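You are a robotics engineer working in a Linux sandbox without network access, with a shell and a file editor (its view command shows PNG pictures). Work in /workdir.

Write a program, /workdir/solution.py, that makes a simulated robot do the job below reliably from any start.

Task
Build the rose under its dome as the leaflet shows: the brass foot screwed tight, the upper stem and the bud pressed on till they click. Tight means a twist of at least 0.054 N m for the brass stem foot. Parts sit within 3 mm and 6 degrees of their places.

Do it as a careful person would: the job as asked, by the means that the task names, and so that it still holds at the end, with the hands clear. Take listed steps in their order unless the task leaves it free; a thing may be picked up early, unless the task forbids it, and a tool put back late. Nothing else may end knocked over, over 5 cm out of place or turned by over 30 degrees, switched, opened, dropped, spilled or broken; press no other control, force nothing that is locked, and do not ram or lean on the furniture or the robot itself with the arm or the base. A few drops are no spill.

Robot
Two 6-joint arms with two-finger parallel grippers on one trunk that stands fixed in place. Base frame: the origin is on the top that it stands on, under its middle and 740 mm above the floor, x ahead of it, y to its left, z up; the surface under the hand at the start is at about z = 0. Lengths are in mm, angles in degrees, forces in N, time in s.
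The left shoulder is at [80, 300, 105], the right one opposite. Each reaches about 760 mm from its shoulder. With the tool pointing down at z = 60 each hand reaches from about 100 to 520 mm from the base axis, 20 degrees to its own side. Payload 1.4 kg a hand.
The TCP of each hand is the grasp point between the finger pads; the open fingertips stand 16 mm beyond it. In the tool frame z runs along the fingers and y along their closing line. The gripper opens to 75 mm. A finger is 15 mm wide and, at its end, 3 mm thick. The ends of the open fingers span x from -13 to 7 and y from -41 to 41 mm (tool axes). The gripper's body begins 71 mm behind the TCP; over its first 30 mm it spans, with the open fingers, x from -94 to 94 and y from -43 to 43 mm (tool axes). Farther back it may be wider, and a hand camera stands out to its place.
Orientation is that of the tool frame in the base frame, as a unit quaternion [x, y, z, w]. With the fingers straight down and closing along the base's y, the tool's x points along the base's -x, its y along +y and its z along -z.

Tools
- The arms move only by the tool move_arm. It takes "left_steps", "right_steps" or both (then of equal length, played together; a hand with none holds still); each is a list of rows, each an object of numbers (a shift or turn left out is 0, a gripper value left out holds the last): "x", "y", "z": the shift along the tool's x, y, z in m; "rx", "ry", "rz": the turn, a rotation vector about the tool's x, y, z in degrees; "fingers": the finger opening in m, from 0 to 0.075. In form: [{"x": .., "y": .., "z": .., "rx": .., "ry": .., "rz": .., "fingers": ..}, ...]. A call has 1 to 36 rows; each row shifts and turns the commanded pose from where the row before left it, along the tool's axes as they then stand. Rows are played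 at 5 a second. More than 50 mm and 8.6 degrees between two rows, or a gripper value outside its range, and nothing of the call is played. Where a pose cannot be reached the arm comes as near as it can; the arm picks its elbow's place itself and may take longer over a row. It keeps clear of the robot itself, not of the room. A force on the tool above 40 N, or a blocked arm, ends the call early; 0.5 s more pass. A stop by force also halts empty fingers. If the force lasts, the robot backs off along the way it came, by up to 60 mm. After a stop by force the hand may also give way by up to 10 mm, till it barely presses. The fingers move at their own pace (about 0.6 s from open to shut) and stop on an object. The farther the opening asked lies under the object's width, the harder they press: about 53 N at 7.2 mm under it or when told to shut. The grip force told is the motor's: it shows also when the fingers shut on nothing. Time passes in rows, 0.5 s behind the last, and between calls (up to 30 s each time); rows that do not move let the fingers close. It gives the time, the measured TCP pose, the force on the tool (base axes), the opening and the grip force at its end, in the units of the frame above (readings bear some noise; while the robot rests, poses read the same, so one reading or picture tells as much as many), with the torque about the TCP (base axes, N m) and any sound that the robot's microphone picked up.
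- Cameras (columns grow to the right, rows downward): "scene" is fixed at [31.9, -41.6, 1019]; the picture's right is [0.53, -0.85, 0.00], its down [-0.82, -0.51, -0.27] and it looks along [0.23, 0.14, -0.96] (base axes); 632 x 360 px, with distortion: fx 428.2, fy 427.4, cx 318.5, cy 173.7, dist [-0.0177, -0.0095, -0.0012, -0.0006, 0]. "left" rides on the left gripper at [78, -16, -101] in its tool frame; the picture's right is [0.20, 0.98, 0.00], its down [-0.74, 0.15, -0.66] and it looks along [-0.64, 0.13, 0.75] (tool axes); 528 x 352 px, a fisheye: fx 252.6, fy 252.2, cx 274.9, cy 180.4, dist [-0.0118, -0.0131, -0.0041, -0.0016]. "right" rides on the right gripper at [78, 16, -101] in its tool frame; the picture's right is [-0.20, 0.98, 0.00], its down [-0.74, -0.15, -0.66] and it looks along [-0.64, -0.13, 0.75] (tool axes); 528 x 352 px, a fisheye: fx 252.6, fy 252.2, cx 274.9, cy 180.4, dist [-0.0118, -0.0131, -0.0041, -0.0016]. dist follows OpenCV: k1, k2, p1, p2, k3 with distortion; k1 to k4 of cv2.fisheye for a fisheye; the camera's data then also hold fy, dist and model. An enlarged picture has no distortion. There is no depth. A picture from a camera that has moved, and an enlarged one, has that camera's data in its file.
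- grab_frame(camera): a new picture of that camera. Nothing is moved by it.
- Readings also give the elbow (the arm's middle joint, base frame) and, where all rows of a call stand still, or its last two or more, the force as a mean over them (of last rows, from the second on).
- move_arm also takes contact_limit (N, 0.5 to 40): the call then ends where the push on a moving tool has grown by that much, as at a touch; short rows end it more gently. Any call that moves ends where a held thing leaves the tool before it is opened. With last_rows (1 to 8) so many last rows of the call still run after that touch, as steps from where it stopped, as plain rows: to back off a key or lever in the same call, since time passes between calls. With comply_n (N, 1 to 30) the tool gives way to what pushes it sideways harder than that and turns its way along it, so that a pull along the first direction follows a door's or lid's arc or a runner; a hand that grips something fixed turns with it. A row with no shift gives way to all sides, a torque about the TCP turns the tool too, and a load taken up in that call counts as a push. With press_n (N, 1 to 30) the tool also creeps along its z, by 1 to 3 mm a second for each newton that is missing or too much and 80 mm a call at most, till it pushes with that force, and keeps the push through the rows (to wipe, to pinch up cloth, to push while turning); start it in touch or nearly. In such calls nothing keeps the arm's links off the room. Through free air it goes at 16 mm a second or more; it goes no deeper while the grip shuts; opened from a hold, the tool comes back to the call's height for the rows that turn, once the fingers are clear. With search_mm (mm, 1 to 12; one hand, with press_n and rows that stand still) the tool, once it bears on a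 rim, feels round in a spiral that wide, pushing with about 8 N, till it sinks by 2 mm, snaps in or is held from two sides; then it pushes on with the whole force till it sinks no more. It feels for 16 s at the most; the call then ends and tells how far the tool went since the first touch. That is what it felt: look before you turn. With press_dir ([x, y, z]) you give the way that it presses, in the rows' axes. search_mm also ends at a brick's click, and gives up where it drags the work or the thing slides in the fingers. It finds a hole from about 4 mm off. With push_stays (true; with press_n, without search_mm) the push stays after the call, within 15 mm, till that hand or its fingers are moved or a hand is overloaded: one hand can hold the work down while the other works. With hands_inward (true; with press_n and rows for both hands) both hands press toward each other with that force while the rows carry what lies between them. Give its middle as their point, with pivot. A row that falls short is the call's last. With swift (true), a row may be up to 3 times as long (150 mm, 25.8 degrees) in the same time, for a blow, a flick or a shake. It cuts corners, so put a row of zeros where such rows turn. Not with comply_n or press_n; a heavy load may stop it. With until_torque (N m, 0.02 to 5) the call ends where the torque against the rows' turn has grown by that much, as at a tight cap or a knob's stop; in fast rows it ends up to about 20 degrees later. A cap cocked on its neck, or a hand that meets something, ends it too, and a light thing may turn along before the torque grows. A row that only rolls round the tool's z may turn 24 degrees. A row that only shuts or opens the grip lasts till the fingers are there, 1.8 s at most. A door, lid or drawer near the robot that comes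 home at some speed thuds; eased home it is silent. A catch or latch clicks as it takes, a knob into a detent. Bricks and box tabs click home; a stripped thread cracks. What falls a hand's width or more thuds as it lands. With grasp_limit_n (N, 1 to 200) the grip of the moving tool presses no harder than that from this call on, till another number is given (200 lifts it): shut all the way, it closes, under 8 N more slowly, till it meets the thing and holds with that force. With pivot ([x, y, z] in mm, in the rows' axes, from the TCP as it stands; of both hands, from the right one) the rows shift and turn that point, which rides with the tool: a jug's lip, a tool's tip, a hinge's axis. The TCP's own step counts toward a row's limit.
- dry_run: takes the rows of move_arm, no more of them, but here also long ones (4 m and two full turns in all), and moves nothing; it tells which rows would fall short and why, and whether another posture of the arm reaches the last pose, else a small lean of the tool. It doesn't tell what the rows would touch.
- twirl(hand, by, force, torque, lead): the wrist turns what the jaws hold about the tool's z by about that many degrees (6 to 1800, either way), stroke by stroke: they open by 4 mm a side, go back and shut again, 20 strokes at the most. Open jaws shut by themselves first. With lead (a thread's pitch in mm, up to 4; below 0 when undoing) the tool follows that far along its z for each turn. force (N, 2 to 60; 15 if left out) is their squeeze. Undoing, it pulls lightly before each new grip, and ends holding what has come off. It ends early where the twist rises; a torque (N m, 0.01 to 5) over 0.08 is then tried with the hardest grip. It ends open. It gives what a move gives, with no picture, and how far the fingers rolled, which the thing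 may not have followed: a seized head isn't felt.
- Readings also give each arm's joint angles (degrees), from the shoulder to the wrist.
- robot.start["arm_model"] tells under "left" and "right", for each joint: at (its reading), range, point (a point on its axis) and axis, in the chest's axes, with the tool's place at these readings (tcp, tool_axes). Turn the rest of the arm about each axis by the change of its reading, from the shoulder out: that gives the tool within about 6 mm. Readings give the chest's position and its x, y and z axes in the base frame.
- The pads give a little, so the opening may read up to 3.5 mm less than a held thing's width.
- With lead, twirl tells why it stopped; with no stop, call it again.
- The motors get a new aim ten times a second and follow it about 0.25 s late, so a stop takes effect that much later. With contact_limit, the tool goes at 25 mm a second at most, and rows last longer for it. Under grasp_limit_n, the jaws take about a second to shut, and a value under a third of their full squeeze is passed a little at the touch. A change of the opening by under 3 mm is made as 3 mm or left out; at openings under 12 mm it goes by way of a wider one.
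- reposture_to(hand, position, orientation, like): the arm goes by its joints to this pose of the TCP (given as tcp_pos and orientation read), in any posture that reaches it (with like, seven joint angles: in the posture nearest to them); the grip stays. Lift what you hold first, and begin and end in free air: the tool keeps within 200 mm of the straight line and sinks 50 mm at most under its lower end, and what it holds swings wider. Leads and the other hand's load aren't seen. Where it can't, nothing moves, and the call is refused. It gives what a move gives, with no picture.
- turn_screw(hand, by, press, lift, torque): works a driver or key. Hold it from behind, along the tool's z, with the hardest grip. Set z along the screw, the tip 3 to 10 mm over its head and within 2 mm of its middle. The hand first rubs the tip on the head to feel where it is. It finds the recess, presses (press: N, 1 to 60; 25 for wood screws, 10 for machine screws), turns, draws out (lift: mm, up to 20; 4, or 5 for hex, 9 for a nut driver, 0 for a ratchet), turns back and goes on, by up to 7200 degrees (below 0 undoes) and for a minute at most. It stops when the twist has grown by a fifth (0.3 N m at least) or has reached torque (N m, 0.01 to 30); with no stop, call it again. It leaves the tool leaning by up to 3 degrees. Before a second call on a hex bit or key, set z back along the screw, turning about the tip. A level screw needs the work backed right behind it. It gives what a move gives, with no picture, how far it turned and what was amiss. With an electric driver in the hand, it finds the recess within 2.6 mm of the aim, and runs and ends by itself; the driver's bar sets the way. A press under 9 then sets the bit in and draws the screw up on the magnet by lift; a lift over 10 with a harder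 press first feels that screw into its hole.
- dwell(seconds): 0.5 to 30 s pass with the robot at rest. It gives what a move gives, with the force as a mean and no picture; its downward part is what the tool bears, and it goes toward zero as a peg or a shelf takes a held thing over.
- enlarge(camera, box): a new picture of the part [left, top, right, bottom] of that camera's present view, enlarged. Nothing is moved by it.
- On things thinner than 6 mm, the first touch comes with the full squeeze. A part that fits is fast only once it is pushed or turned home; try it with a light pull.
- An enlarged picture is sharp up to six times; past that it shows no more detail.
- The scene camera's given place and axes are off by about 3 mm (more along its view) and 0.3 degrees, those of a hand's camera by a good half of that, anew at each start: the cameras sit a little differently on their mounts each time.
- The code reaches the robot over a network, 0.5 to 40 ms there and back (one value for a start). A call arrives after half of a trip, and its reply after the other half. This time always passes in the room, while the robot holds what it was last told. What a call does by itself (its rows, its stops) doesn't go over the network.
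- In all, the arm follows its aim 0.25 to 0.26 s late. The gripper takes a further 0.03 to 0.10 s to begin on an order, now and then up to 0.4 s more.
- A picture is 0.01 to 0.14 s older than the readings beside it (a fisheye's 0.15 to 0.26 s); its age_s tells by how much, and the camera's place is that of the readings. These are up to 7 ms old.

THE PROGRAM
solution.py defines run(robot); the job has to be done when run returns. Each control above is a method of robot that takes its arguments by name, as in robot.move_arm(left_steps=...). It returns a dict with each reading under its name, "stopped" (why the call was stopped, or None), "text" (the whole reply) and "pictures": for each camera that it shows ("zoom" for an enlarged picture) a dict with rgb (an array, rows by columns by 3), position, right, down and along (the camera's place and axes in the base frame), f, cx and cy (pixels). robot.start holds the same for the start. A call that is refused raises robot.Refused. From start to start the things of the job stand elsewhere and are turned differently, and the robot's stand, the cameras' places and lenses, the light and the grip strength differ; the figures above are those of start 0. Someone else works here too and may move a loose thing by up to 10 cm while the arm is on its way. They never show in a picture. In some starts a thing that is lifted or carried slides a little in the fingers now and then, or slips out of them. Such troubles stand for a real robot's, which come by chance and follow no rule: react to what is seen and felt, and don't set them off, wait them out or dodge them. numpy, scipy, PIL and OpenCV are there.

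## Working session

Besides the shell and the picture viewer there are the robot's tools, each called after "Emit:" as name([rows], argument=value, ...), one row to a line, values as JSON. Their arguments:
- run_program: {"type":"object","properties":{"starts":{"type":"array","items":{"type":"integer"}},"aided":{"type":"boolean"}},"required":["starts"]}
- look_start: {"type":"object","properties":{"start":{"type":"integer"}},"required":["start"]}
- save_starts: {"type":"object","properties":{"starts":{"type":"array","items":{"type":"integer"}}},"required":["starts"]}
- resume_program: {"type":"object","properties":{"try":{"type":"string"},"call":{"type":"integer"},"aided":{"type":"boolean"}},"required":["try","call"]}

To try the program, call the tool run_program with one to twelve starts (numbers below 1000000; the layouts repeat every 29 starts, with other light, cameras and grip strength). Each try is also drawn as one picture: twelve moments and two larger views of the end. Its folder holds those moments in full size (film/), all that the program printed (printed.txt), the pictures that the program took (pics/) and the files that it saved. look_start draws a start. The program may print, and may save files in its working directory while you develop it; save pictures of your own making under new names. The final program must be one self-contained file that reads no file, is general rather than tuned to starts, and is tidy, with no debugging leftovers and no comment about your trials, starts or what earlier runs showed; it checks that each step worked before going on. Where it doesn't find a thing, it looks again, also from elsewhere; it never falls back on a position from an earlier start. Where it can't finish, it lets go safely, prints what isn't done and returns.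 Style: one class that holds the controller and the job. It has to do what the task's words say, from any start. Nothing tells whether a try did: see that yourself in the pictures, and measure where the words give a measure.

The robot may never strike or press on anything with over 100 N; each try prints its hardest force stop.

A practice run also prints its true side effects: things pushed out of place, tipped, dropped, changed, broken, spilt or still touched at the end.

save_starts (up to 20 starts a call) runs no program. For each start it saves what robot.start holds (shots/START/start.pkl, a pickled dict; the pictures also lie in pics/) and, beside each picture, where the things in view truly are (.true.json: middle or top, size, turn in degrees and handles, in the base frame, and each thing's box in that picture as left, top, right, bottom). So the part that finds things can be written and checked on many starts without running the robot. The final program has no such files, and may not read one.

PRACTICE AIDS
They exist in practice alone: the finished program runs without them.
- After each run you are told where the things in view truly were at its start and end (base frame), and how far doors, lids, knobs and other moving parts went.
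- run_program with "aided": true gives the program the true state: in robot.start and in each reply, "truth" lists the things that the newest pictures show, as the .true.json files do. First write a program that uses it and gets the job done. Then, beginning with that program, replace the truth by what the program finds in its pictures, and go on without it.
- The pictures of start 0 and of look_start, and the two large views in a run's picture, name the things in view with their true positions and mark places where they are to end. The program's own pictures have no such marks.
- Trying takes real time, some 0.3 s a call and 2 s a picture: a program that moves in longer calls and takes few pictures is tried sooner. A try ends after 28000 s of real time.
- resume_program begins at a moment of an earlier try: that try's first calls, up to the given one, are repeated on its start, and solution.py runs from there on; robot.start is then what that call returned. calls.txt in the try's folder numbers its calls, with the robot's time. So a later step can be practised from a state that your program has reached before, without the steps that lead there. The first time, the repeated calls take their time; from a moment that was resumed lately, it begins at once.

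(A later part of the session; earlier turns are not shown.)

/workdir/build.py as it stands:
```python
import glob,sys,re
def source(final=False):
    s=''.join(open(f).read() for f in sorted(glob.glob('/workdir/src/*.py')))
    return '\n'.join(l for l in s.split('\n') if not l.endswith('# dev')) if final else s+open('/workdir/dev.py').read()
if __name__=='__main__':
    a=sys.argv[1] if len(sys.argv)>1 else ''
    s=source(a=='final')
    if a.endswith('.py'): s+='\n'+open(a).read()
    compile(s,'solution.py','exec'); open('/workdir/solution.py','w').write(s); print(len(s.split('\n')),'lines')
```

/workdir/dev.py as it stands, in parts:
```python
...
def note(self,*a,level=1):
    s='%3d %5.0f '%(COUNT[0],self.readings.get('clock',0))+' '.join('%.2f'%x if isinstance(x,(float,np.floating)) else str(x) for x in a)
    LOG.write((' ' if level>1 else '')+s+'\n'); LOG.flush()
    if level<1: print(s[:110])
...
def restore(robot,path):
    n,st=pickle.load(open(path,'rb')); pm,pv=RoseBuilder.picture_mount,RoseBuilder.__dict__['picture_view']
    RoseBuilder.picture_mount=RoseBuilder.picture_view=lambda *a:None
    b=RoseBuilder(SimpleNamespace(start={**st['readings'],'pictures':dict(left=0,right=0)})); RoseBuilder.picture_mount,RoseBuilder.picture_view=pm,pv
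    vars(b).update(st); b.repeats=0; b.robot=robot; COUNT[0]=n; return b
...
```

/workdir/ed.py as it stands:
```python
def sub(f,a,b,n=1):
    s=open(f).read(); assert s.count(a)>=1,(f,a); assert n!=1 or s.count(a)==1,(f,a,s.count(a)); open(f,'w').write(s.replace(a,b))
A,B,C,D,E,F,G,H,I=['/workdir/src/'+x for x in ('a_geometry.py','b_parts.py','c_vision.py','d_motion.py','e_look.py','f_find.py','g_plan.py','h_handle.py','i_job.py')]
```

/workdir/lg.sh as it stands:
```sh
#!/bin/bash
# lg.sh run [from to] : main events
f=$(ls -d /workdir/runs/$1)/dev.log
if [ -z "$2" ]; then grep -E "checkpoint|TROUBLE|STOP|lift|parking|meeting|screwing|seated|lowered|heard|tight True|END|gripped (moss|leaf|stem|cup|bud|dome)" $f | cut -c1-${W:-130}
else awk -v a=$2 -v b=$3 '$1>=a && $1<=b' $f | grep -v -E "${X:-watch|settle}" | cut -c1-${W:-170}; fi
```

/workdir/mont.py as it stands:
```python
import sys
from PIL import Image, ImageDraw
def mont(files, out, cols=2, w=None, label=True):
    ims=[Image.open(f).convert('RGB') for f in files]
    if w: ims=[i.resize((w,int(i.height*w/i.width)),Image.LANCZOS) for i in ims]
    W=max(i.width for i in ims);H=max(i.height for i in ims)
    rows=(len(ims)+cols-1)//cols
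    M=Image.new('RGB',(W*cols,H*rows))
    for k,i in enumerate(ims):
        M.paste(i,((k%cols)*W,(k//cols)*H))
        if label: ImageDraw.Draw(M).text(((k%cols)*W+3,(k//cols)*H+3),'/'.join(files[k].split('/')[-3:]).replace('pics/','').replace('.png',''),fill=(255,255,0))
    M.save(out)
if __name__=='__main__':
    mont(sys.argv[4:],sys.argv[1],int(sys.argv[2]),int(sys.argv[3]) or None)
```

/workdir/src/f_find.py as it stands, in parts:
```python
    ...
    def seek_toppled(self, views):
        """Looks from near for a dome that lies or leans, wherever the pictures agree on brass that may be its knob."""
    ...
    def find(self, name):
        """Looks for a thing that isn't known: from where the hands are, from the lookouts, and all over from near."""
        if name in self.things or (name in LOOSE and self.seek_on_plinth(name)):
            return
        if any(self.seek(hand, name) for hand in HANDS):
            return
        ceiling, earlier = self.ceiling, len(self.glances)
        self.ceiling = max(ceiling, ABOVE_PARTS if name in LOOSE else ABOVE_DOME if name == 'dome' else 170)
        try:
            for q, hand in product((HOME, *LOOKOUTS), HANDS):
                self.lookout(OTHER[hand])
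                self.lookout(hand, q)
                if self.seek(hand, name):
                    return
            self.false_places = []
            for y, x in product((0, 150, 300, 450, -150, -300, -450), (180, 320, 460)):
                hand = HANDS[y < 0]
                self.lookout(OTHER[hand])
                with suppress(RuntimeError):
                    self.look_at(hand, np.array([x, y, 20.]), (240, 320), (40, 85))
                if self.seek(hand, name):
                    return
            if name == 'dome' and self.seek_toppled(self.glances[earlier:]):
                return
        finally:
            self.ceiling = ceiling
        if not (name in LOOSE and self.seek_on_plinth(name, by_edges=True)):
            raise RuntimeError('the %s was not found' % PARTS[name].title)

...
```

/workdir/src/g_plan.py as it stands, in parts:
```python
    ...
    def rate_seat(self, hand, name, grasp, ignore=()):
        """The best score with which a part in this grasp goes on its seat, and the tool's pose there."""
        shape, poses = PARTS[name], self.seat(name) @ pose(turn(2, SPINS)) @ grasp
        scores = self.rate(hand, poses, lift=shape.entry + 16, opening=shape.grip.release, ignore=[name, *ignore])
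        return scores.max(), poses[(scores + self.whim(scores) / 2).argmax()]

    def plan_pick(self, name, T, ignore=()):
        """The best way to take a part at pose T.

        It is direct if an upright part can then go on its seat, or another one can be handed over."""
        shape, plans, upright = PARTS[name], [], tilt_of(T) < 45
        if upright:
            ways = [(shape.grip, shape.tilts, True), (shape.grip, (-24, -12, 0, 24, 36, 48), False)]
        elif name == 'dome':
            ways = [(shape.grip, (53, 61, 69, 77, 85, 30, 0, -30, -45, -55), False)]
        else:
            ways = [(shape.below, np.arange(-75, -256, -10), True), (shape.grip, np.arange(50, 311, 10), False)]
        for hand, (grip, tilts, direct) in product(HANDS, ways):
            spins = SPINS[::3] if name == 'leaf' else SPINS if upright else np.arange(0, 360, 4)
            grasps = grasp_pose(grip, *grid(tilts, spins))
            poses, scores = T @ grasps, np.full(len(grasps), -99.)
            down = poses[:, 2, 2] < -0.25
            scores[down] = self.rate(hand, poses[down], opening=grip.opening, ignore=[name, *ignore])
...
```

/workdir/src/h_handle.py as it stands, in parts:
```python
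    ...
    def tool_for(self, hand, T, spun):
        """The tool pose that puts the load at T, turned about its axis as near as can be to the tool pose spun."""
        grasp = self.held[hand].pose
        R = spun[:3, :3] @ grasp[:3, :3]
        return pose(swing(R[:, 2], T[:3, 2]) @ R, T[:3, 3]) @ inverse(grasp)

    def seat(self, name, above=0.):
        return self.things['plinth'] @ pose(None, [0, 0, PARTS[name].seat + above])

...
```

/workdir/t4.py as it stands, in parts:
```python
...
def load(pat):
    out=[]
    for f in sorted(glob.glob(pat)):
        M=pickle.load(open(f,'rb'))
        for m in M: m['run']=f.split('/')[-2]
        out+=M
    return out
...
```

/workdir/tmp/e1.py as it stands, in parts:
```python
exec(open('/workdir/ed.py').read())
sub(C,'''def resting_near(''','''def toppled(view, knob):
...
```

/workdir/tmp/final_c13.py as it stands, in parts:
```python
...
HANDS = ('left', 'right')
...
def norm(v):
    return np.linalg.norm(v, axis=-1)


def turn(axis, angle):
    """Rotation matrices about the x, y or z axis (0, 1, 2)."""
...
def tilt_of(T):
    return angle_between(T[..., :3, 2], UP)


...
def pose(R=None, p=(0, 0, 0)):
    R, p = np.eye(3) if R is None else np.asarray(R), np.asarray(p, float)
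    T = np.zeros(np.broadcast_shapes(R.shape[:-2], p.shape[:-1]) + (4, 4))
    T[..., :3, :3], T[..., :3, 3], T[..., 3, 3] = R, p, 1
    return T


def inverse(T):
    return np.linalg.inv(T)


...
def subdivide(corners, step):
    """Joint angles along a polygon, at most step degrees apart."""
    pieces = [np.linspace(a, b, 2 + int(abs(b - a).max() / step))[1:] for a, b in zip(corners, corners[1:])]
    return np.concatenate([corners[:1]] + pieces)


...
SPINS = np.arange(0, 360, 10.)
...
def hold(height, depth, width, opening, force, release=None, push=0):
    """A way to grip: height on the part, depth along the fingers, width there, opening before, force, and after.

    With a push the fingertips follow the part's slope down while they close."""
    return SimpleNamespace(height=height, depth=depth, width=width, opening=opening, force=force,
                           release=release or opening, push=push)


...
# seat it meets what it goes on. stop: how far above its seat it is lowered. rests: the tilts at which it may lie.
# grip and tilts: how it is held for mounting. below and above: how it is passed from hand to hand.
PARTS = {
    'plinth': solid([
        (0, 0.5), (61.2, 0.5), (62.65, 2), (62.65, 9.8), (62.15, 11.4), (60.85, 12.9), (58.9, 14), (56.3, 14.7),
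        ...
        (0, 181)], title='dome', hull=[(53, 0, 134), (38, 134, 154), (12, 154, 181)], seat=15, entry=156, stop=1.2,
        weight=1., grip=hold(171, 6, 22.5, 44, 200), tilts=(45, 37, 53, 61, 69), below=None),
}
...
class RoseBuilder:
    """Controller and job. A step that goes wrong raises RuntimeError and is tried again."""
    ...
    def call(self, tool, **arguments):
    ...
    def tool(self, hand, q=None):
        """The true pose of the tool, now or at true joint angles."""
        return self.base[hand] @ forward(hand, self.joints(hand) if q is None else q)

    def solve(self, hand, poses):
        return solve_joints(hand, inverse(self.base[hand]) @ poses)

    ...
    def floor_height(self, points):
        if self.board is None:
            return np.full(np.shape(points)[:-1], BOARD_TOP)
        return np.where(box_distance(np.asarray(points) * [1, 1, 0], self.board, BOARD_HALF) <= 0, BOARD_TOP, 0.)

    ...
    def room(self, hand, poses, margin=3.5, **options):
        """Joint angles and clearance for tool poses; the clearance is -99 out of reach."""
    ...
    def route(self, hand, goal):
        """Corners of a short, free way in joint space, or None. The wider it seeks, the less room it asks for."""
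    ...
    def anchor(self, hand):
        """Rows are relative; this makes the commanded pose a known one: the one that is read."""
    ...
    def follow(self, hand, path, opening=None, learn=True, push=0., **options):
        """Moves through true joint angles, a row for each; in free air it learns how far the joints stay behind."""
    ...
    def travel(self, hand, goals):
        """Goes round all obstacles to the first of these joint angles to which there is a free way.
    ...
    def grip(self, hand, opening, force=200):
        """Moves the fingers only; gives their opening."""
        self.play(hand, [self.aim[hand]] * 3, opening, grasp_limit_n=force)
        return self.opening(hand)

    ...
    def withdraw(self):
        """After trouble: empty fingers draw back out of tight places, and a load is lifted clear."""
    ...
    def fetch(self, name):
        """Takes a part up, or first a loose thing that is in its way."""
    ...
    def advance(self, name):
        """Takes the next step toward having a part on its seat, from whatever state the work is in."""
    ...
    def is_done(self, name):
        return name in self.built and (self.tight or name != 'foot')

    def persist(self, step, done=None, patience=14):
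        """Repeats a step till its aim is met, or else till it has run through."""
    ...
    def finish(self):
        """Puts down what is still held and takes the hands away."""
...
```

Emit:
resume_program(try="066_start28", call=841)

```text
start 28: the program ran to its end; ended at 2238 s after 239 calls; force stops 0; side effects: none; picture: runs/069_start28/film.png
truly, at the start (base frame, mm): round plinth middle [310.0, 100.0, 32.0], turned -90.0 degrees; moss ring middle [288.0, 217.0, 15.0], turned -9.0 degrees; leaf trio middle [432.0, 325.0, 16.0], turned 50.0 degrees; petal cup middle [375.0, 235.0, 23.0], turned -90.0 degrees; clear dome middle [412.0, -35.0, 100.0], turned -90.0 degrees; brass stem foot middle [423.0, 112.0, 16.0], turned -29.0 degrees; upper stem middle [176.0, -8.0, 8.0], turned -165.0 degrees; inner bud middle [452.0, 215.0, 29.0], turned -94.0 degrees; rose dome board middle [340.0, 100.0, 9.0], turned -90.0 degrees; rose dome leaflet middle [600.0, 165.0, 133.0], turned -89.0 degrees; kraft stock box middle [688.0, 454.0, 23.0], turned -88.0 degrees
truly, at the end (base frame, mm): round plinth middle [309.0, 100.0, 32.0], turned -92.0 degrees; moss ring middle [310.0, 100.0, 38.0], turned 15.0 degrees; leaf trio middle [316.0, 103.0, 88.0], turned 26.0 degrees; petal cup middle [309.0, 100.0, 133.0], turned -129.0 degrees; clear dome middle [309.0, 101.0, 115.0], turned 42.0 degrees; brass stem foot middle [309.0, 100.0, 73.0], turned 14.0 degrees; upper stem middle [309.0, 100.0, 114.0], turned 50.0 degrees; inner bud middle [309.0, 100.0, 147.0], turned -102.0 degrees; rose dome board middle [340.0, 100.0, 9.0], turned -90.0 degrees; rose dome leaflet middle [600.0, 165.0, 133.0], turned -89.0 degrees
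['moss', 'foot', 'leaf', 'stem', 'cup', 'bud', 'dome']
```

```bash
cd /workdir; W=190 ./lg.sh 069_start28 841 1100 | cut -c1-190 | grep -v "  down" | head -80
```

```text
849  1740 dome 0.31 dome right q 0.11 like 0.00 shown 1.00 [ 364.89 -250.5     0.55] tilt 0.63 shift [ 4.89 11.5   0.55] turn 0.63
850  1740 dome 0.23 dome right q 0.24 like 0.00 shown 1.00 [253.67 -81.06   9.85] tilt 0.44 shift [-6.33 16.94  0.85] turn 0.44
853  1746 dome 0.23 dome left q 0.24 like 0.00 shown 1.00 [254.95 209.77   8.71] tilt 0.71 shift [-7.05 -8.23 -0.29] turn 0.71
855  1746 dome 0.32 dome right q 0.11 like 0.00 shown 1.00 [ 366.9  -251.13    0.51] tilt 0.34 shift [ 6.9  10.87  0.51] turn 0.34
856  1746 dome 0.23 dome right q 0.23 like 0.00 shown 1.00 [ 255.22 -119.39    8.05] tilt 1.13 shift [ -4.78 -21.39  -0.95] turn 1.13
865  1772 dome 0.10 dome left q 0.40 like 0.00 shown 0.90 [303.45 113.34  25.45] tilt 1.27 shift [-5.19 12.5   1.45] turn 1.27
869  1785 dome 0.31 dome right q 0.09 like 0.00 shown 1.00 [ 398.85 -204.1     9.16] tilt 0.29 shift [-3.15 -4.1   0.16] turn 0.29
873  1797 dome 0.08 dome left q 0.18 like 0.00 shown 1.00 [369.03 346.62   8.72] tilt 0.03 shift [-0.97 -3.38 -0.28] turn 0.03
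877  1807 dome 0.27 dome right q 0.09 like 0.00 shown 1.00 [ 297.4  -208.78    8.12] tilt 0.31 shift [-10.6   -2.78  -0.88] turn 0.31
878  1807 dome 0.22 dome right q 0.15 like 0.00 shown 1.00 [233.23 -45.83   9.55] tilt 0.44 shift [13.23 12.17  0.55] turn 0.44
888  1842 dome 0.27 dome right q 0.09 like 0.00 shown 0.90 [ 386.14 -149.19    8.85] tilt 0.16 shift [-5.86  0.81 -0.15] turn 0.16
895  1864 dome 0.12 dome left q 0.16 like 0.00 shown 1.00 [184.72 116.94  -0.89] tilt 0.09 shift [ 6.72  0.94 -0.89] turn 0.09
900  1873 dome 0.15 dome left q 0.19 like 0.00 shown 0.77 [186.44 128.64   0.41] tilt 0.08 shift [-1.56  0.64  0.41] turn 0.08
903  1878 dome 0.21 dome left q 0.22 like 0.00 shown 1.00 [366.62 229.58   6.98] tilt 0.31 shift [-11.38 -16.42  -2.02] turn 0.31
904  1878 dome 0.12 dome left q 0.29 like 0.00 shown 1.00 [345.92 200.92   8.75] tilt 0.09 shift [ -0.08 -19.08  -0.25] turn 0.09
905  1878 dome 0.12 dome left q 0.18 like 0.00 shown 0.59 [207.09  29.39   8.35] tilt 0.58 shift [-12.91  -8.61  -0.65] turn 0.58
914  1898 dome 0.18 dome left q 0.16 like 0.00 shown 1.00 [180.96 119.26   0.7 ] tilt 0.50 shift [12.96 -2.74  0.7 ] turn 0.50
915  1898 dome 0.16 dome left q 0.16 like 0.00 shown 1.00 [324.63 332.2    8.01] tilt 0.39 shift [ -5.37 -17.8   -0.99] turn 0.39
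918  1904 dome 0.10 dome left q 0.28 like 0.00 shown 0.70 [510.63 311.07   1.66] tilt 1.89 shift [16.63  5.07  1.66] turn 1.89
920  1904 dome 0.13 dome left q 0.30 like 0.00 shown 0.69 [508.24 309.41   2.83] tilt 1.84 shift [16.24  3.41  2.83] turn 1.84
923  1909 dome 0.18 dome left q 0.24 like 0.00 shown 0.69 [479.44 356.26  -0.46] tilt 0.61 shift [-6.56 18.26 -0.46] turn 0.61
926  1912 dome 0.24 dome left q 0.30 like 0.00 shown 0.61 [541.01 403.26   2.13] tilt 0.62 shift [31.01 31.26  2.13] turn 0.62
932  1930 dome 0.18 dome left q 0.22 like 0.00 shown 1.00 [ 89.97 344.84  -0.94] tilt 0.55 shift [  3.97 -21.16  -0.94] turn 0.55
946  1975 dome 0.23 dome right q 0.15 like 0.00 shown 1.00 [134.84 -65.8    0.74] tilt 0.05 shift [-3.16 -3.8   0.74] turn 0.05
947  1975 dome 0.22 dome right q 0.16 like 0.00 shown 0.80 [ 243.58 -176.2    12.39] tilt 1.01 shift [27.58  9.8   3.39] turn 1.01
954  1989 dome 0.09 dome right q 0.09 like 0.00 shown 1.00 [331.95 -45.01   9.81] tilt 0.19 shift [15.95 22.99  0.81] turn 0.19
956  1989 dome 0.09 dome right q 0.09 like 0.00 shown 1.00 [331.52 -45.91  10.25] tilt 0.15 shift [15.52 22.09  1.25] turn 0.15
958  1989 dome 0.09 dome right q 0.09 like 0.00 shown 1.00 [329.49 -47.28   9.5 ] tilt 0.30 shift [15.49 20.72  0.5 ] turn 0.30
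967  2013 toppled dome right q 0.69 like 0.00 shown 0.79 [393.37 -30.29  62.55] tilt 90.21 shift [-78.63 153.71   7.55] turn 90.21
967  2013 lift dome right tilt 85 score 22.10 direct False
974  2026 measure dome right q 0.65 like 0.00 shown 0.29 [396.7  -31.12  65.2 ] tilt 92.59 shift [ 3.33 -0.83  2.64] turn 2.66
976  2030 measure dome right q 0.72 like 0.00 shown 0.46 [394.18 -31.91  62.65] tilt 91.57 shift [-2.52 -0.79 -2.55] turn 1.25
983  2045 gripped dome right 22.90 miss [ 0.66 -0.59  0.23]
985  2049 load dome right q 0.75 like 0.00 shown 0.22 [394.98 -32.77 103.98] tilt 91.88 shift [ 1.05 -0.8   0.35] turn 0.24
996  2073 load dome left q 0.78 like 0.00 shown 0.71 [306.38  96.91 186.7 ] tilt 0.36 shift [ 1.64 -1.37 -1.8 ] turn 1.42
997  2073 base 0.53 0.78 [ 1.61 -1.49  1.76]
997  2073 offset dome [ -3.87  -2.46 160.96] 0.36
1000  2079 load dome left q 0.79 like 0.00 shown 0.71 [308.5  100.8  184.15] tilt 0.14 shift [-0.78  0.68 -0.18] turn 0.06
1001  2079 base 0.52 0.77 [0.15 0.18 0.15]
1001  2079 offset dome [ -1.91   1.25 158.28] 0.14
1002  2079 load dome left q 0.79 like 0.00 shown 0.71 [308.59 100.78 184.33] tilt 0.15 shift [ 0.09 -0.01  0.18] turn 0.03
1003  2079 base 0.53 0.78 [ 0.17 -0.3  -0.33]
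1003  2079 offset dome [ -2.01   1.53 158.8 ] 0.15
1006  2089 load dome left q 0.67 like 0.00 shown 0.72 [311.59  99.07 123.43] tilt 0.33 shift [ 1.76  0.32 -0.28] turn 0.14
1007  2089 base 0.49 0.78 [ 0.15  0.37 -0.26]
1007  2089 offset dome [ 0.83 -0.53 98.21] 0.33
1008  2089 load dome left q 0.66 like 0.00 shown 0.72 [311.57  99.03 123.45] tilt 0.34 shift [-0.02 -0.04  0.02] turn 0.01
1009  2089 base 0.48 0.78 [0.04 0.03 0.08]
1009  2089 offset dome [ 0.77 -0.59 98.18] 0.34
1011  2095 load dome left q 0.71 like 0.00 shown 0.75 [309.94 100.    76.86] tilt 0.36 shift [-0.53  1.47  0.59] turn 0.23
1012  2095 base 0.43 0.78 [0.11 0.07 0.04]
1012  2095 offset dome [-0.95  0.3  51.54] 0.36
1013  2095 load dome left q 0.71 like 0.00 shown 0.75 [309.92 100.03  76.71] tilt 0.37 shift [-0.02  0.03 -0.15] turn 0.01
1014  2095 base 0.43 0.78 [ 0.08 -0.04 -0.03]
1014  2095 offset dome [-1.01  0.31 51.38] 0.37
1016  2101 load dome left q 0.61 like 0.00 shown 0.77 [311.91  98.1   34.3 ] tilt 2.19 shift [ 1.55 -1.6  -4.31] turn 2.44
1017  2101 base 0.36 0.78 [ 0.03 -0.1  -0.26]
1017  2101 offset dome [ 0.98 -1.53  9.2 ] 2.19
1020  2107 load dome left q 0.58 like 0.00 shown 0.79 [309.98  98.89  41.29] tilt 3.33 shift [-0.41 -0.14  2.25] turn 3.33
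1021  2107 base 0.36 0.78 [ 0.01 -0.19  0.16]
1021  2107 offset dome [-0.93 -0.61 15.97] 3.33
1026  2118 load dome left q 0.61 like 0.00 shown 0.77 [311.21  99.72  36.12] tilt 3.05 shift [ 0.34  0.9  -2.02] turn 3.27
1027  2118 base 0.37 0.78 [-0.48 -0.02 -0.44]
1027  2118 offset dome [ 0.81  0.17 11.18] 3.05
1041  2153 lowered dome 0.32
1046  2162 base 0.37 0.78 [-0.15  0.45 -0.02]
1047  2162 measure dome left q 0.58 like 0.00 shown 0.99 [309.04 102.52  30.5 ] tilt 1.93 shift [-1.2   2.52  5.24] turn 1.90
1047  2162 seated dome [-1.2   2.51  5.58] 1.90
1066  2206 base 0.57 0.85 [-1.8   1.94 -1.82]
1067  2206 measure dome left q 0.70 like 0.00 shown 1.00 [308.05 102.41  23.94] tilt 0.37 shift [-0.44  0.61 -3.14] turn 0.05
1067  2206 seated dome [-0.44  0.59  0.85] 0.05
1078  2232 base 0.48 0.73 [ 1.21 -0.85  1.84]
1079  2232 measure dome left q 0.63 like 0.00 shown 0.79 [309.21 102.46  25.69] tilt 0.15 shift [-0.32  1.22  0.65] turn 0.12
1079  2232 seated dome [-0.32  1.22  0.66] 0.12
```

```bash
cd /workdir; d=runs/069_start28; python mont.py tmp/m1.png 4 420 $d/v0967*.jpg $d/v0976*.jpg $d/v0985*.jpg $d/v0996*load*.jpg $d/v1013*load*.jpg $d/v1016*load*.jpg $d/v1020*load*.jpg $d/v1047*measure*.jpg; W=120 X=watch ./lg.sh 069_start28 1014 1045
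```

```text
1014  2095 base 0.43 0.78 [ 0.08 -0.04 -0.03]
1014  2095 offset dome [-1.01  0.31 51.38] 0.37
 1015  2101     settle right 0.75 [ 0.   -0.14  0.    0.    0.14  0.  ]
1016  2101 load dome left q 0.61 like 0.00 shown 0.77 [311.91  98.1   34.3 ] tilt 2.19 shift [ 1.55 -1.6  -4.31] turn 2.
1017  2101 base 0.36 0.78 [ 0.03 -0.1  -0.26]
1017  2101 offset dome [ 0.98 -1.53  9.2 ] 2.19
 1017  2101     settle right 2.98 [ 2.    0.42 -2.54  3.2   2.28 -1.81]
 1018  2105     settle right 8.83 [ 0.    0.    0.   -1.5   0.47  0.  ]
 1019  2107     settle right 0.99 [ 0.    0.12  0.   -0.2   0.    0.  ]
1020  2107 load dome left q 0.58 like 0.00 shown 0.79 [309.98  98.89  41.29] tilt 3.33 shift [-0.41 -0.14  2.25] turn 3.
1021  2107 base 0.36 0.78 [ 0.01 -0.19  0.16]
1021  2107 offset dome [-0.93 -0.61 15.97] 3.33
 1021  2107     settle right 2.18 [-2.4  -0.7   2.41 -3.25 -2.84  2.5 ]
 1022  2111     settle right 1.44 [ 0.    0.33  0.   -0.34 -0.12  0.  ]
 1023  2113     settle right 1.82 [ 0.   -0.21  0.    0.33 -0.25  0.  ]
 1024  2116     settle right 2.09 [-0.53  0.    0.    0.   -0.79  0.  ]
 1025  2118     settle right 0.95 [ 0.    0.    0.   -0.15 -0.12  0.  ]
1026  2118 load dome left q 0.61 like 0.00 shown 0.77 [311.21  99.72  36.12] tilt 3.05 shift [ 0.34  0.9  -2.02] turn 3.
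1027  2118 base 0.37 0.78 [-0.48 -0.02 -0.44]
1027  2118 offset dome [ 0.81  0.17 11.18] 3.05
 1027  2118     settle right 2.06 [ 2.55  0.5  -2.74  3.88  3.24 -2.43]
 1028  2121     settle right 5.47 [ 0.    0.    0.   -0.89  0.51  0.  ]
 1029  2124     settle right 1.50 [ 0.    0.12  0.   -0.12  0.    0.31]
 1030  2126     settle right 1.30 [0.   0.   0.   0.2  0.13 0.  ]
 1031  2128     settle right 1.61 [ 0.    0.12  0.   -0.26 -0.57 -0.34]
 1032  2131     settle right 1.75 [0.   0.12 0.   0.2  0.24 0.  ]
 1033  2133     settle right 1.71 [0.   0.   0.   0.12 0.38 0.  ]
 1034  2135     settle right 1.06 [ 0.    0.    0.    0.19 -0.12 -0.12]
1036  2140   down 0 [ 0.2   0.15 12.43] ft [-1.4, -2.4, -2.6]
1037  2143   down 0 [ 1.35 -0.92  9.88] ft [-3.2, -2.7, -3.9]
1038  2145   down 0 [-0.2   0.55  7.16] ft [-2.1, -2.8, -2.4]
1039  2148   down 0 [-0.91  0.75  5.29] ft [-1.8, -3.9, -4.3]
1040  2150   down 0 [ 0.42 -0.25  2.88] ft [-1.8, -3.1, -2.3]
1041  2153   down 0 [-0.41  1.07  0.32] ft [1.3, 3.7, -1.3]
1041  2153 lowered dome 0.32
```

View /workdir/tmp/m1.png

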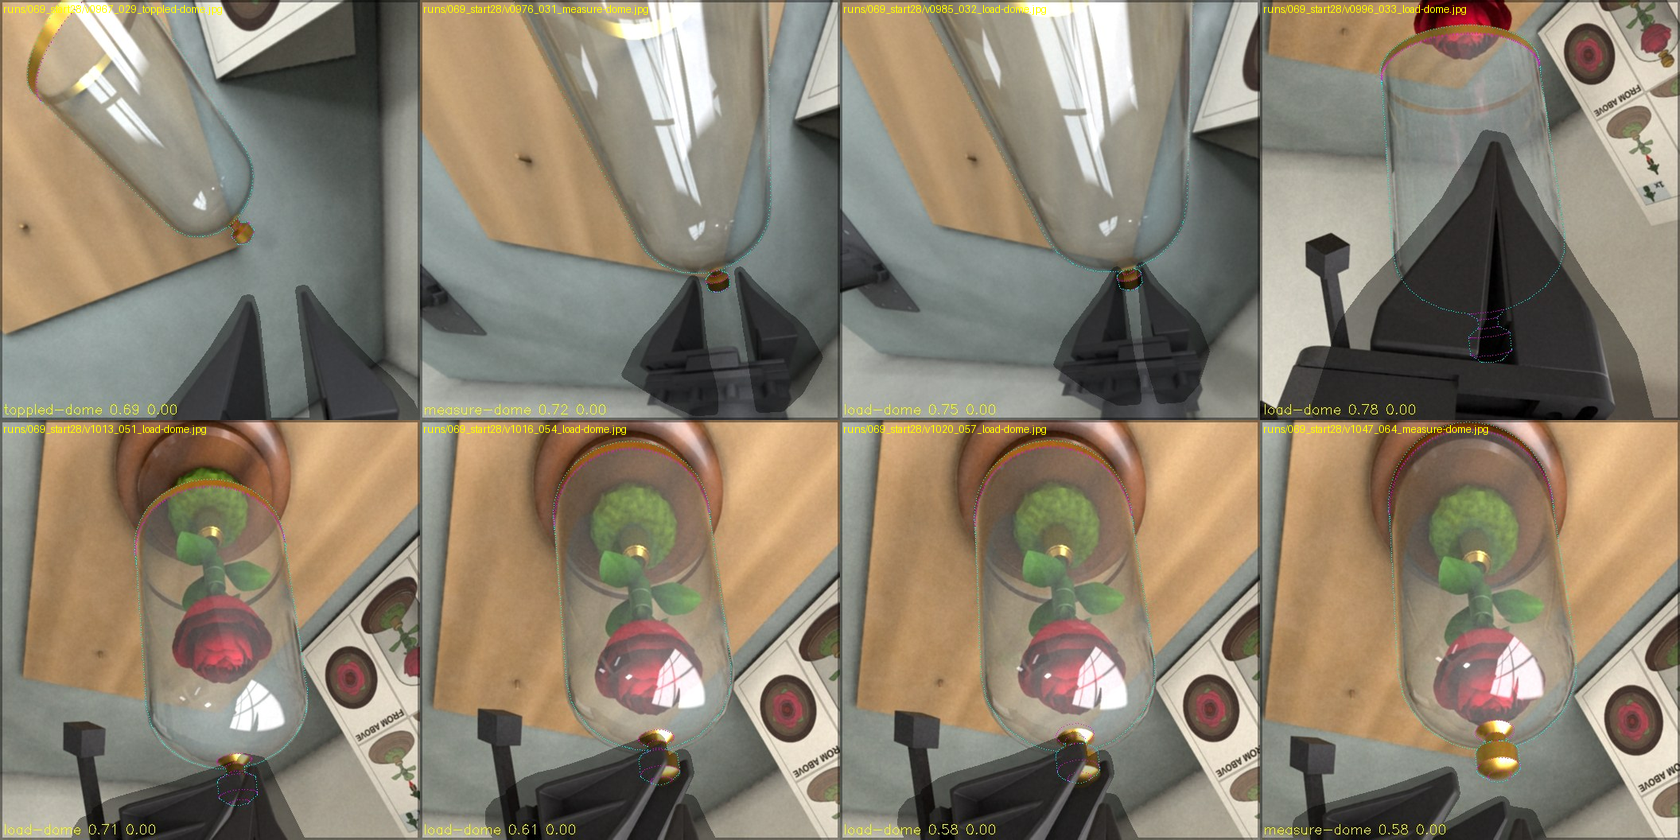

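```bash
cd /workdir; cat > tmp/e2.py <<'EOF'
exec(open('/workdir/ed.py').read())
sub(B,'''        weight=1., grip=hold(171, 6, 22.5, 44, 200), tilts=(45, 37, 53, 61, 69), below=None),''',
'''        weight=1., grip=hold(171, 6, 22.5, 44, 200), tilts=(45, 37, 53, 61, 69), below=None,
        righting=hold(171, 6, 22.5, 44, 200)),''')
sub(B,'''# grip and tilts: how it is held for mounting. below and above: how it is passed from hand to hand.
''','''# grip and tilts: how it is held for mounting. below and above: how it is passed from hand to hand.
# righting: how it is held to be stood up again.
''')
sub(G,"ways = [(shape.grip, (53, 61, 69, 77, 85, 30,","ways = [(shape.righting, (53, 61, 69, 77, 85, 30,")
sub(F,'''            self.false_places = []
            for y, x''','''            if name == 'dome' and self.seek_toppled(self.glances[earlier:]):
                return
            self.false_places = []
            for y, x''')
EOF
python tmp/e2.py
cat > x30.py <<'EOF'
def drop(b,share):
    b.persist(lambda: b.fetch('dome'), lambda: any(b.held.values())); hand=next(h for h in HANDS if b.held[h]); spun=b.rate_seat(hand,'dome',inverse(b.held[hand].pose))[1]
    way=subdivide(b.route(hand,b.solve(hand,b.tool_for(hand,b.seat('dome',172),spun))),2)
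    P=(b.tool(hand,way)@b.held[hand].pose)[:,:3,3]; far=norm((P-b.seat('dome')[:3,3])[:,:2]); n=max(2,int(np.argmax(far<share)))
    b.follow(hand,way[1:n+1]); b.note('DROP',(b.tool(hand)@b.held[hand].pose)[:3,3],far[n],level=0)
    b.held[hand]=None; b.grip(hand,40); b.call('dwell',seconds=4); b.withdraw()
def run(robot):
    b=restore(robot,'/workdir/runs/068_start28/cp_fallen.pk'); COUNT[0]=841
    b.call('dwell',seconds=1)
    for h in HANDS: b.anchor(h)
    up=lambda: 'dome' in b.things and tilt_of(b.things['dome'])<3 and not any(b.held.values())
    try:
        for share in SHARES:
            b.persist(lambda: b.advance('dome'), up, patience=6); b.note('UPRIGHT',b.things['dome'][:3,3],level=0)
            drop(b,share)
        b.persist(lambda: b.advance('dome'), lambda: b.is_done('dome'), patience=6)
    except Exception as e: print('stopped',e)
    b.finish(); print(b.built)
SHARES=(130,105,85)
EOF
python build.py x30.py
```

```text
2401 lines
```

Emit:
resume_program(try="066_start28", call=841)

```text
start 28: the program ran to its end; ended at 5046 s after 1835 calls; force stops 0; side effects: dm dome was dropped, not set down; picture: runs/070_start28/film.png
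truly, at the start (base frame, mm): round plinth middle [310.0, 100.0, 32.0], turned -90.0 degrees; moss ring middle [288.0, 217.0, 15.0], turned -9.0 degrees; leaf trio middle [432.0, 325.0, 16.0], turned 50.0 degrees; petal cup middle [375.0, 235.0, 23.0], turned -90.0 degrees; clear dome middle [412.0, -35.0, 100.0], turned -90.0 degrees; brass stem foot middle [423.0, 112.0, 16.0], turned -29.0 degrees; upper stem middle [176.0, -8.0, 8.0], turned -165.0 degrees; inner bud middle [452.0, 215.0, 29.0], turned -94.0 degrees; rose dome board middle [340.0, 100.0, 9.0], turned -90.0 degrees; rose dome leaflet middle [600.0, 165.0, 133.0], turned -89.0 degrees; kraft stock box middle [688.0, 454.0, 23.0], turned -88.0 degrees
truly, at the end (base frame, mm): round plinth middle [309.0, 100.0, 32.0], turned -92.0 degrees; moss ring middle [310.0, 100.0, 38.0], turned 15.0 degrees; leaf trio middle [316.0, 103.0, 88.0], turned 26.0 degrees; petal cup middle [309.0, 100.0, 133.0], turned -129.0 degrees; clear dome middle [308.0, 100.0, 115.0], turned 53.0 degrees; brass stem foot middle [309.0, 100.0, 73.0], turned 14.0 degrees; upper stem middle [309.0, 100.0, 114.0], turned 50.0 degrees; inner bud middle [309.0, 100.0, 147.0], turned -102.0 degrees; rose dome board middle [340.0, 100.0, 9.0], turned -90.0 degrees; rose dome leaflet middle [600.0, 165.0, 133.0], turned -89.0 degrees
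931  1934 UPRIGHT [ 405.86 -142.01   10.44]
953  1984 DROP [355.44  -5.92 171.02] 118.84
1044  2153 UPRIGHT [308.81  99.56  24.51]
stopped the work makes no headway
['moss', 'foot', 'leaf', 'stem', 'cup', 'bud', 'dome', 'dome', 'dome', 'dome', 'dome', 'dome', 'dome', 'dome', 'dome', 'dome', 'dome', 'dome', 'dome', 'dome', 'dome', 'dome', 'dome', 'dome', 'dome', 'dome', 'dome', 'dome', 'dome', 'dome', 'dome', 'dome', 'dome', 'dome', 'dome', 'dome', 'dome', 'dome', 'dome', 'dome', 'dome', 'dome', 'dome', 'dome', 'dome', 'dome', 'dome', 'dome', 'dome', 'dome', 'dome', 'dome', 'dome', 'dome', 'dome', 'dome', 'dome']
```

```bash
cd /workdir; W=150 X="watch|settle|dome 0\.|  down|base|offset" ./lg.sh 070_start28 841 1050 | head -70
```

```text
889  1848 toppled dome right q 0.68 like 0.00 shown 0.80 [393.56 -30.6   61.81] tilt 90.11 shift [-78.44 151.4    6.81] turn 90.11
889  1848 lift dome right tilt 85 score 22.09 direct False
899  1864 measure dome right q 0.67 like 0.00 shown 0.29 [395.17 -31.84  63.87] tilt 91.91 shift [ 1.61 -1.24  2.06] turn 1.83
901  1867 measure dome right q 0.73 like 0.00 shown 0.43 [394.77 -32.56  63.01] tilt 91.56 shift [-0.39 -0.71 -0.85] turn 0.34
909  1885 gripped dome right 22.90 miss [-0.39  0.29 -0.57]
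911  1889 load dome right q 0.74 like 0.00 shown 0.21 [396.92 -31.15 103.21] tilt 91.81 shift [1.57 0.95 0.09] turn 0.78
911  1889 parking dome [ 406. -142.    9.] 129.36
921  1913 load dome right q 0.68 like 0.00 shown 0.23 [ 404.58 -139.73   31.13] tilt 1.12 shift [ 1.1   2.58 -0.54] turn 1.09
931  1934 measure dome right q 0.64 like 0.00 shown 0.29 [ 405.86 -142.01   10.44] tilt 0.17 shift [ 0.31 -0.9   1.44] turn 0.17
931  1934 UPRIGHT [ 405.86 -142.01   10.44]
931  1934 lift dome left tilt 53 score 29.29 direct True
945  1966 measure dome left q 0.63 like 0.00 shown 0.67 [ 404.96 -141.54    8.42] tilt 0.45 shift [-0.9   0.46 -2.02] turn 0.61
947  1969 measure dome left q 0.65 like 0.00 shown 0.68 [ 405.74 -141.5     8.46] tilt 0.49 shift [0.77 0.04 0.04] turn 0.11
950  1975 gripped dome left 22.90 miss [-0.68 -0.66  0.17]
952  1979 load dome left q 0.76 like 0.00 shown 0.59 [ 400.95 -134.63   44.88] tilt 2.03 shift [-0.72 -0.06 -0.09] turn 0.23
953  1984 DROP [355.44  -5.92 171.02] 118.84
959  1991 lift dome left tilt 53 score 28.59 direct True
965  2003 measure dome left q 0.71 like 0.00 shown 0.65 [353.66 -11.2    8.98] tilt 0.45 shift [-2.17 -0.   -2.32] turn 0.64
967  2006 measure dome left q 0.70 like 0.00 shown 0.67 [353.86  -9.94   8.57] tilt 0.57 shift [ 0.19  1.27 -0.41] turn 0.22
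977  2029 gripped dome left 22.90 miss [ 0.44 -0.03  0.33]
979  2033 load dome left q 0.79 like 0.00 shown 0.60 [350.09  -4.83  45.38] tilt 1.99 shift [-0.09 -0.22  0.18] turn 0.34
991  2060 load dome right q 0.73 like 0.00 shown 0.88 [301.25 105.4  191.55] tilt 0.99 shift [-2.29  1.16  0.72] turn 0.30
997  2071 load dome right q 0.74 like 0.00 shown 0.87 [307.01 100.53 185.13] tilt 0.49 shift [-0.18 -0.57  0.05] turn 0.10
999  2071 load dome right q 0.75 like 0.00 shown 0.87 [307.03 100.47 185.14] tilt 0.48 shift [ 0.02 -0.05  0.01] turn 0.02
1003  2081 load dome right q 0.65 like 0.00 shown 0.83 [308.   102.23 125.59] tilt 0.32 shift [ 0.39  2.65 -0.47] turn 0.19
1005  2081 load dome right q 0.64 like 0.00 shown 0.81 [308.06 102.2  125.5 ] tilt 0.33 shift [ 0.06 -0.03 -0.09] turn 0.03
1008  2088 load dome right q 0.68 like 0.00 shown 0.78 [305.2   99.25  75.55] tilt 0.50 shift [-0.89 -1.06  0.18] turn 0.12
1010  2088 load dome right q 0.69 like 0.00 shown 0.78 [305.14  99.03  75.62] tilt 0.52 shift [-0.06 -0.22  0.07] turn 0.03
1015  2100 load dome right q 0.76 like 0.00 shown 0.77 [306.2  102.46  38.76] tilt 0.51 shift [ 0.18  0.63 -0.34] turn 0.28
1021  2114 lowered dome -0.10
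1027  2122 measure dome right q 0.64 like 0.00 shown 1.00 [305.12 101.14  25.51] tilt 0.34 shift [-0.76 -0.33  0.24] turn 0.15
1027  2122 seated dome [-0.76 -0.33  0.46] 0.15
1044  2153 measure dome right q 0.66 like 0.00 shown 0.97 [307.76  99.51  25.07] tilt 0.19 shift [-1.04 -0.06 -0.43] turn 0.10
1044  2153 seated dome [-1.04 -0.06  0.56] 0.10
1044  2153 UPRIGHT [308.81  99.56  24.51]
```

```bash
cd /workdir
cat > x31.py <<'EOF'
LIMIT=1750; SEED=3; PLAN=('tip','tip','tip','tip',95)
_c2=RoseBuilder.call
def c2(self,*a,**k):
    if COUNT[0]>LIMIT: raise SystemExit
    return _c2(self,*a,**k)
RoseBuilder.call=c2
def drop(b,share,rg):
    b.persist(lambda: b.fetch('dome'), lambda: any(b.held.values()), patience=4); hand=next(h for h in HANDS if b.held[h]); load=b.held[hand]
    if share=='tip':
        for _ in range(300):
            p=b.things['plinth'][:3,3]+rg.uniform(130,210)*turn(2,rg.uniform(-130,130))[:,0]; p[2]=b.floor_height(p)+55
            T=pose(turn(2,rg.uniform(0,360))@turn(1,45),p); poses=T@pose(turn(2,SPINS))@inverse(load.pose)
            q,gap=b.room(hand,poses,margin=6)
            if gap.max()>14 and b.route(hand,q[gap.argmax()]) is not None: break
        b.travel(hand,[q[gap.argmax()]])
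    else:
        spun=b.rate_seat(hand,'dome',inverse(load.pose))[1]
        way=subdivide(b.route(hand,b.solve(hand,b.tool_for(hand,b.seat('dome',172),spun))),2)
        P=(b.tool(hand,way)@load.pose)[:,:3,3]; far=norm((P-b.seat('dome')[:3,3])[:,:2]); n=max(2,int(np.argmax(far<share)))
        b.follow(hand,way[1:n+1])
    T=b.tool(hand)@load.pose; b.note('DROP',T[:3,3],T[:3,2],level=0)
    b.held[hand]=None; b.grip(hand,40); b.call('dwell',seconds=4); b.withdraw()
def run(robot):
    b=restore(robot,'/workdir/runs/068_start28/cp_fallen.pk'); COUNT[0]=841; rg=np.random.default_rng(SEED)
    b.call('dwell',seconds=1)
    for h in HANDS: b.anchor(h)
    b.things['dome']=pose(turn(2,-65)@turn(1,90),[394,-31,62])
    def step():
        if any(b.held.values()) or 'dome' in b.things: b.advance('dome')
        else: b.find('dome')
    up=lambda: 'dome' in b.things and tilt_of(b.things['dome'])<3 and not any(b.held.values())
    try:
        for share in PLAN:
            b.persist(step, up, patience=6); b.note('UPRIGHT',b.things['dome'][:3,3],level=0)
            if b.is_done('dome'): break
            drop(b,share,rg)
        b.persist(lambda: b.advance('dome'), lambda: b.is_done('dome'), patience=6)
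        b.finish()
    except (Exception,SystemExit) as e: print('stopped',repr(e))
    print(b.built)
EOF
python build.py x31.py
```

```text
2422 lines
```

Emit:
resume_program(try="066_start28", call=841)

```text
start 28: the program ran to its end; ended at 3374 s after 744 calls; force stops 0; side effects: dm dome was dropped, not set down; picture: runs/071_start28/film.png
truly, at the start (base frame, mm): round plinth middle [310.0, 100.0, 32.0], turned -90.0 degrees; moss ring middle [288.0, 217.0, 15.0], turned -9.0 degrees; leaf trio middle [432.0, 325.0, 16.0], turned 50.0 degrees; petal cup middle [375.0, 235.0, 23.0], turned -90.0 degrees; clear dome middle [412.0, -35.0, 100.0], turned -90.0 degrees; brass stem foot middle [423.0, 112.0, 16.0], turned -29.0 degrees; upper stem middle [176.0, -8.0, 8.0], turned -165.0 degrees; inner bud middle [452.0, 215.0, 29.0], turned -94.0 degrees; rose dome board middle [340.0, 100.0, 9.0], turned -90.0 degrees; rose dome leaflet middle [600.0, 165.0, 133.0], turned -89.0 degrees; kraft stock box middle [688.0, 454.0, 23.0], turned -88.0 degrees
truly, at the end (base frame, mm): round plinth middle [308.0, 101.0, 32.0], turned -92.0 degrees; moss ring middle [309.0, 101.0, 38.0], turned 15.0 degrees; leaf trio middle [301.0, 105.0, 88.0], turned 156.0 degrees; petal cup middle [309.0, 101.0, 133.0], turned -123.0 degrees; clear dome middle [309.0, 101.0, 115.0], turned 8.0 degrees; brass stem foot middle [308.0, 101.0, 73.0], turned 14.0 degrees; upper stem middle [308.0, 101.0, 114.0], turned 50.0 degrees; inner bud middle [308.0, 101.0, 147.0], turned -102.0 degrees; rose dome board middle [340.0, 100.0, 9.0], turned -90.0 degrees; rose dome leaflet middle [601.0, 165.0, 133.0], turned -89.0 degrees
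883  1824 UPRIGHT [ 403.89 -141.78   11.17]
908  1875 TROUBLE the dome has slipped out of the fingers
937  1928 DROP [260.18 -64.61  55.79] [-0.64  0.27  0.72]
1043  2187 UPRIGHT [ 406.85 -143.66   10.11]
1076  2251 DROP [460.38 162.39  62.89] [-0.05 -0.7   0.71]
1178  2484 UPRIGHT [ 406.49 -143.69    9.79]
1210  2544 DROP [423.37 -77.47  60.96] [-0.42 -0.55  0.72]
1219  2560 UPRIGHT [432.17 -73.71  10.99]
1250  2624 DROP [433.86 -59.38  59.7 ] [-0.27  0.64  0.72]
1350  2859 UPRIGHT [ 407.51 -141.78   10.23]
1380  2920 DROP [337.02  24.29 180.63] [ 0.02 -0.02  1.  ]
['moss', 'foot', 'leaf', 'stem', 'cup', 'bud', 'dome']
```

```bash
cd /workdir; W=150 X="watch|settle|dome 0\.|  down|base|offset" ./lg.sh 071_start28 884 1600 | grep -v -E "load dome|measure dome.*shift" | head -70; d=runs/071_start28; ls $d/*toppled*; python mont.py tmp/m1.png 4 400 $d/*toppled*.jpg
```

```text
905  1872 gripped dome left 22.90 miss [ 0.04 -0.2   0.13]
906  1874 STOP left stopped in row 8 (left hand): the held thing left the tool; the commanded pose is now the measured one [53.02 27.86 62.79 32.81 93
908  1875 TROUBLE the dome has slipped out of the fingers
912  1878 lift dome left tilt 53 score 28.63 direct True
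926  1901 gripped dome left 22.60 miss [-0.29 -0.41  0.03]
937  1928 DROP [260.18 -64.61  55.79] [-0.64  0.27  0.72]
993  2080 toppled dome left q 0.70 like 0.00 shown 0.89 [239.89  11.85  67.97] tilt 98.51 shift [149.89 -78.15  27.97] turn 98.51
993  2080 lift dome left tilt 85 score 15.95 direct False
1013  2121 gripped dome left 22.60 miss [ 0.43 -0.11  0.56]
1015  2125 parking dome [ 406. -142.    9.] 125.19
1043  2187 UPRIGHT [ 406.85 -143.66   10.11]
1043  2187 lift dome left tilt 53 score 29.57 direct True
1068  2236 gripped dome left 22.90 miss [-1.06 -1.05 -0.68]
1076  2251 DROP [460.38 162.39  62.89] [-0.05 -0.7   0.71]
1126  2368 toppled dome right q 0.70 like 0.00 shown 1.00 [468.33 132.7   61.76] tilt 90.15 shift [  6.33 170.7   -8.24] turn 90.15
1126  2368 lift dome left tilt 85 score 22.48 direct False
1149  2427 gripped dome left 22.90 miss [-0.66 -0.9  -0.19]
1151  2431 parking dome [ 406. -142.    9.] 130.32
1178  2484 UPRIGHT [ 406.49 -143.69    9.79]
1178  2484 lift dome left tilt 53 score 29.78 direct True
1200  2523 gripped dome left 22.90 miss [0.72 1.1  0.89]
1210  2544 DROP [423.37 -77.47  60.96] [-0.42 -0.55  0.72]
1219  2560 UPRIGHT [432.17 -73.71  10.99]
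1219  2560 lift dome left tilt 53 score 29.21 direct True
1238  2601 gripped dome left 22.90 miss [0.8  0.24 0.62]
1250  2624 DROP [433.86 -59.38  59.7 ] [-0.27  0.64  0.72]
1303  2759 toppled dome left q 0.69 like 0.00 shown 0.88 [478.55 -30.19  59.54] tilt 90.01 shift [  -3.45 -166.19    4.54] turn 90.01
1303  2759 lift dome left tilt 85 score 19.42 direct False
1326  2811 gripped dome left 22.60 miss [ 0.45  0.07 -0.19]
1328  2815 parking dome [ 406. -142.    9.] 126.27
1350  2859 UPRIGHT [ 407.51 -141.78   10.23]
1350  2859 lift dome left tilt 53 score 29.51 direct True
1377  2910 gripped dome left 22.60 miss [ 0.21 -0.4   1.57]
1380  2920 DROP [337.02  24.29 180.63] [ 0.02 -0.02  1.  ]
1428  3035 toppled dome right q 0.26 like 0.00 shown 0.98 [522.32 -34.19  67.85] tilt 93.62 shift [ 74.32 149.81  12.85] turn 93.62
1431  3049 toppled dome right q 0.36 like 0.00 shown 1.00 [482.16 -25.2   74.43] tilt 96.17 shift [ 34.16 158.8   19.43] turn 96.17
1436  3067 toppled dome right q 0.72 like 0.00 shown 1.00 [379.79 -29.29  65.18] tilt 90.41 shift [-68.21 154.71  10.18] turn 90.41
1436  3067 lift dome right tilt 85 score 21.83 direct False
1460  3116 gripped dome right 22.90 miss [-0.29  0.24 -0.23]
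1462  3120 parking dome [ 406. -142.    9.] 126.87
1482  3166 lift dome left tilt 53 score 29.39 direct True
1510  3224 gripped dome left 22.60 miss [ 0.21 -0.54  3.13]
1559  3315 lowered dome 1.25
1565  3323 seated dome [ 1.19 -0.48  0.65] 0.17
1578  3352 seated dome [ 0.54 -0.08  0.81] 0.21
runs/071_start28/v0993_022_toppled-dome.jpg
runs/071_start28/v1126_045_toppled-dome.jpg
runs/071_start28/v1303_070_toppled-dome.jpg
runs/071_start28/v1428_091_toppled-dome.jpg
runs/071_start28/v1431_092_toppled-dome.jpg
runs/071_start28/v1436_093_toppled-dome.jpg
```

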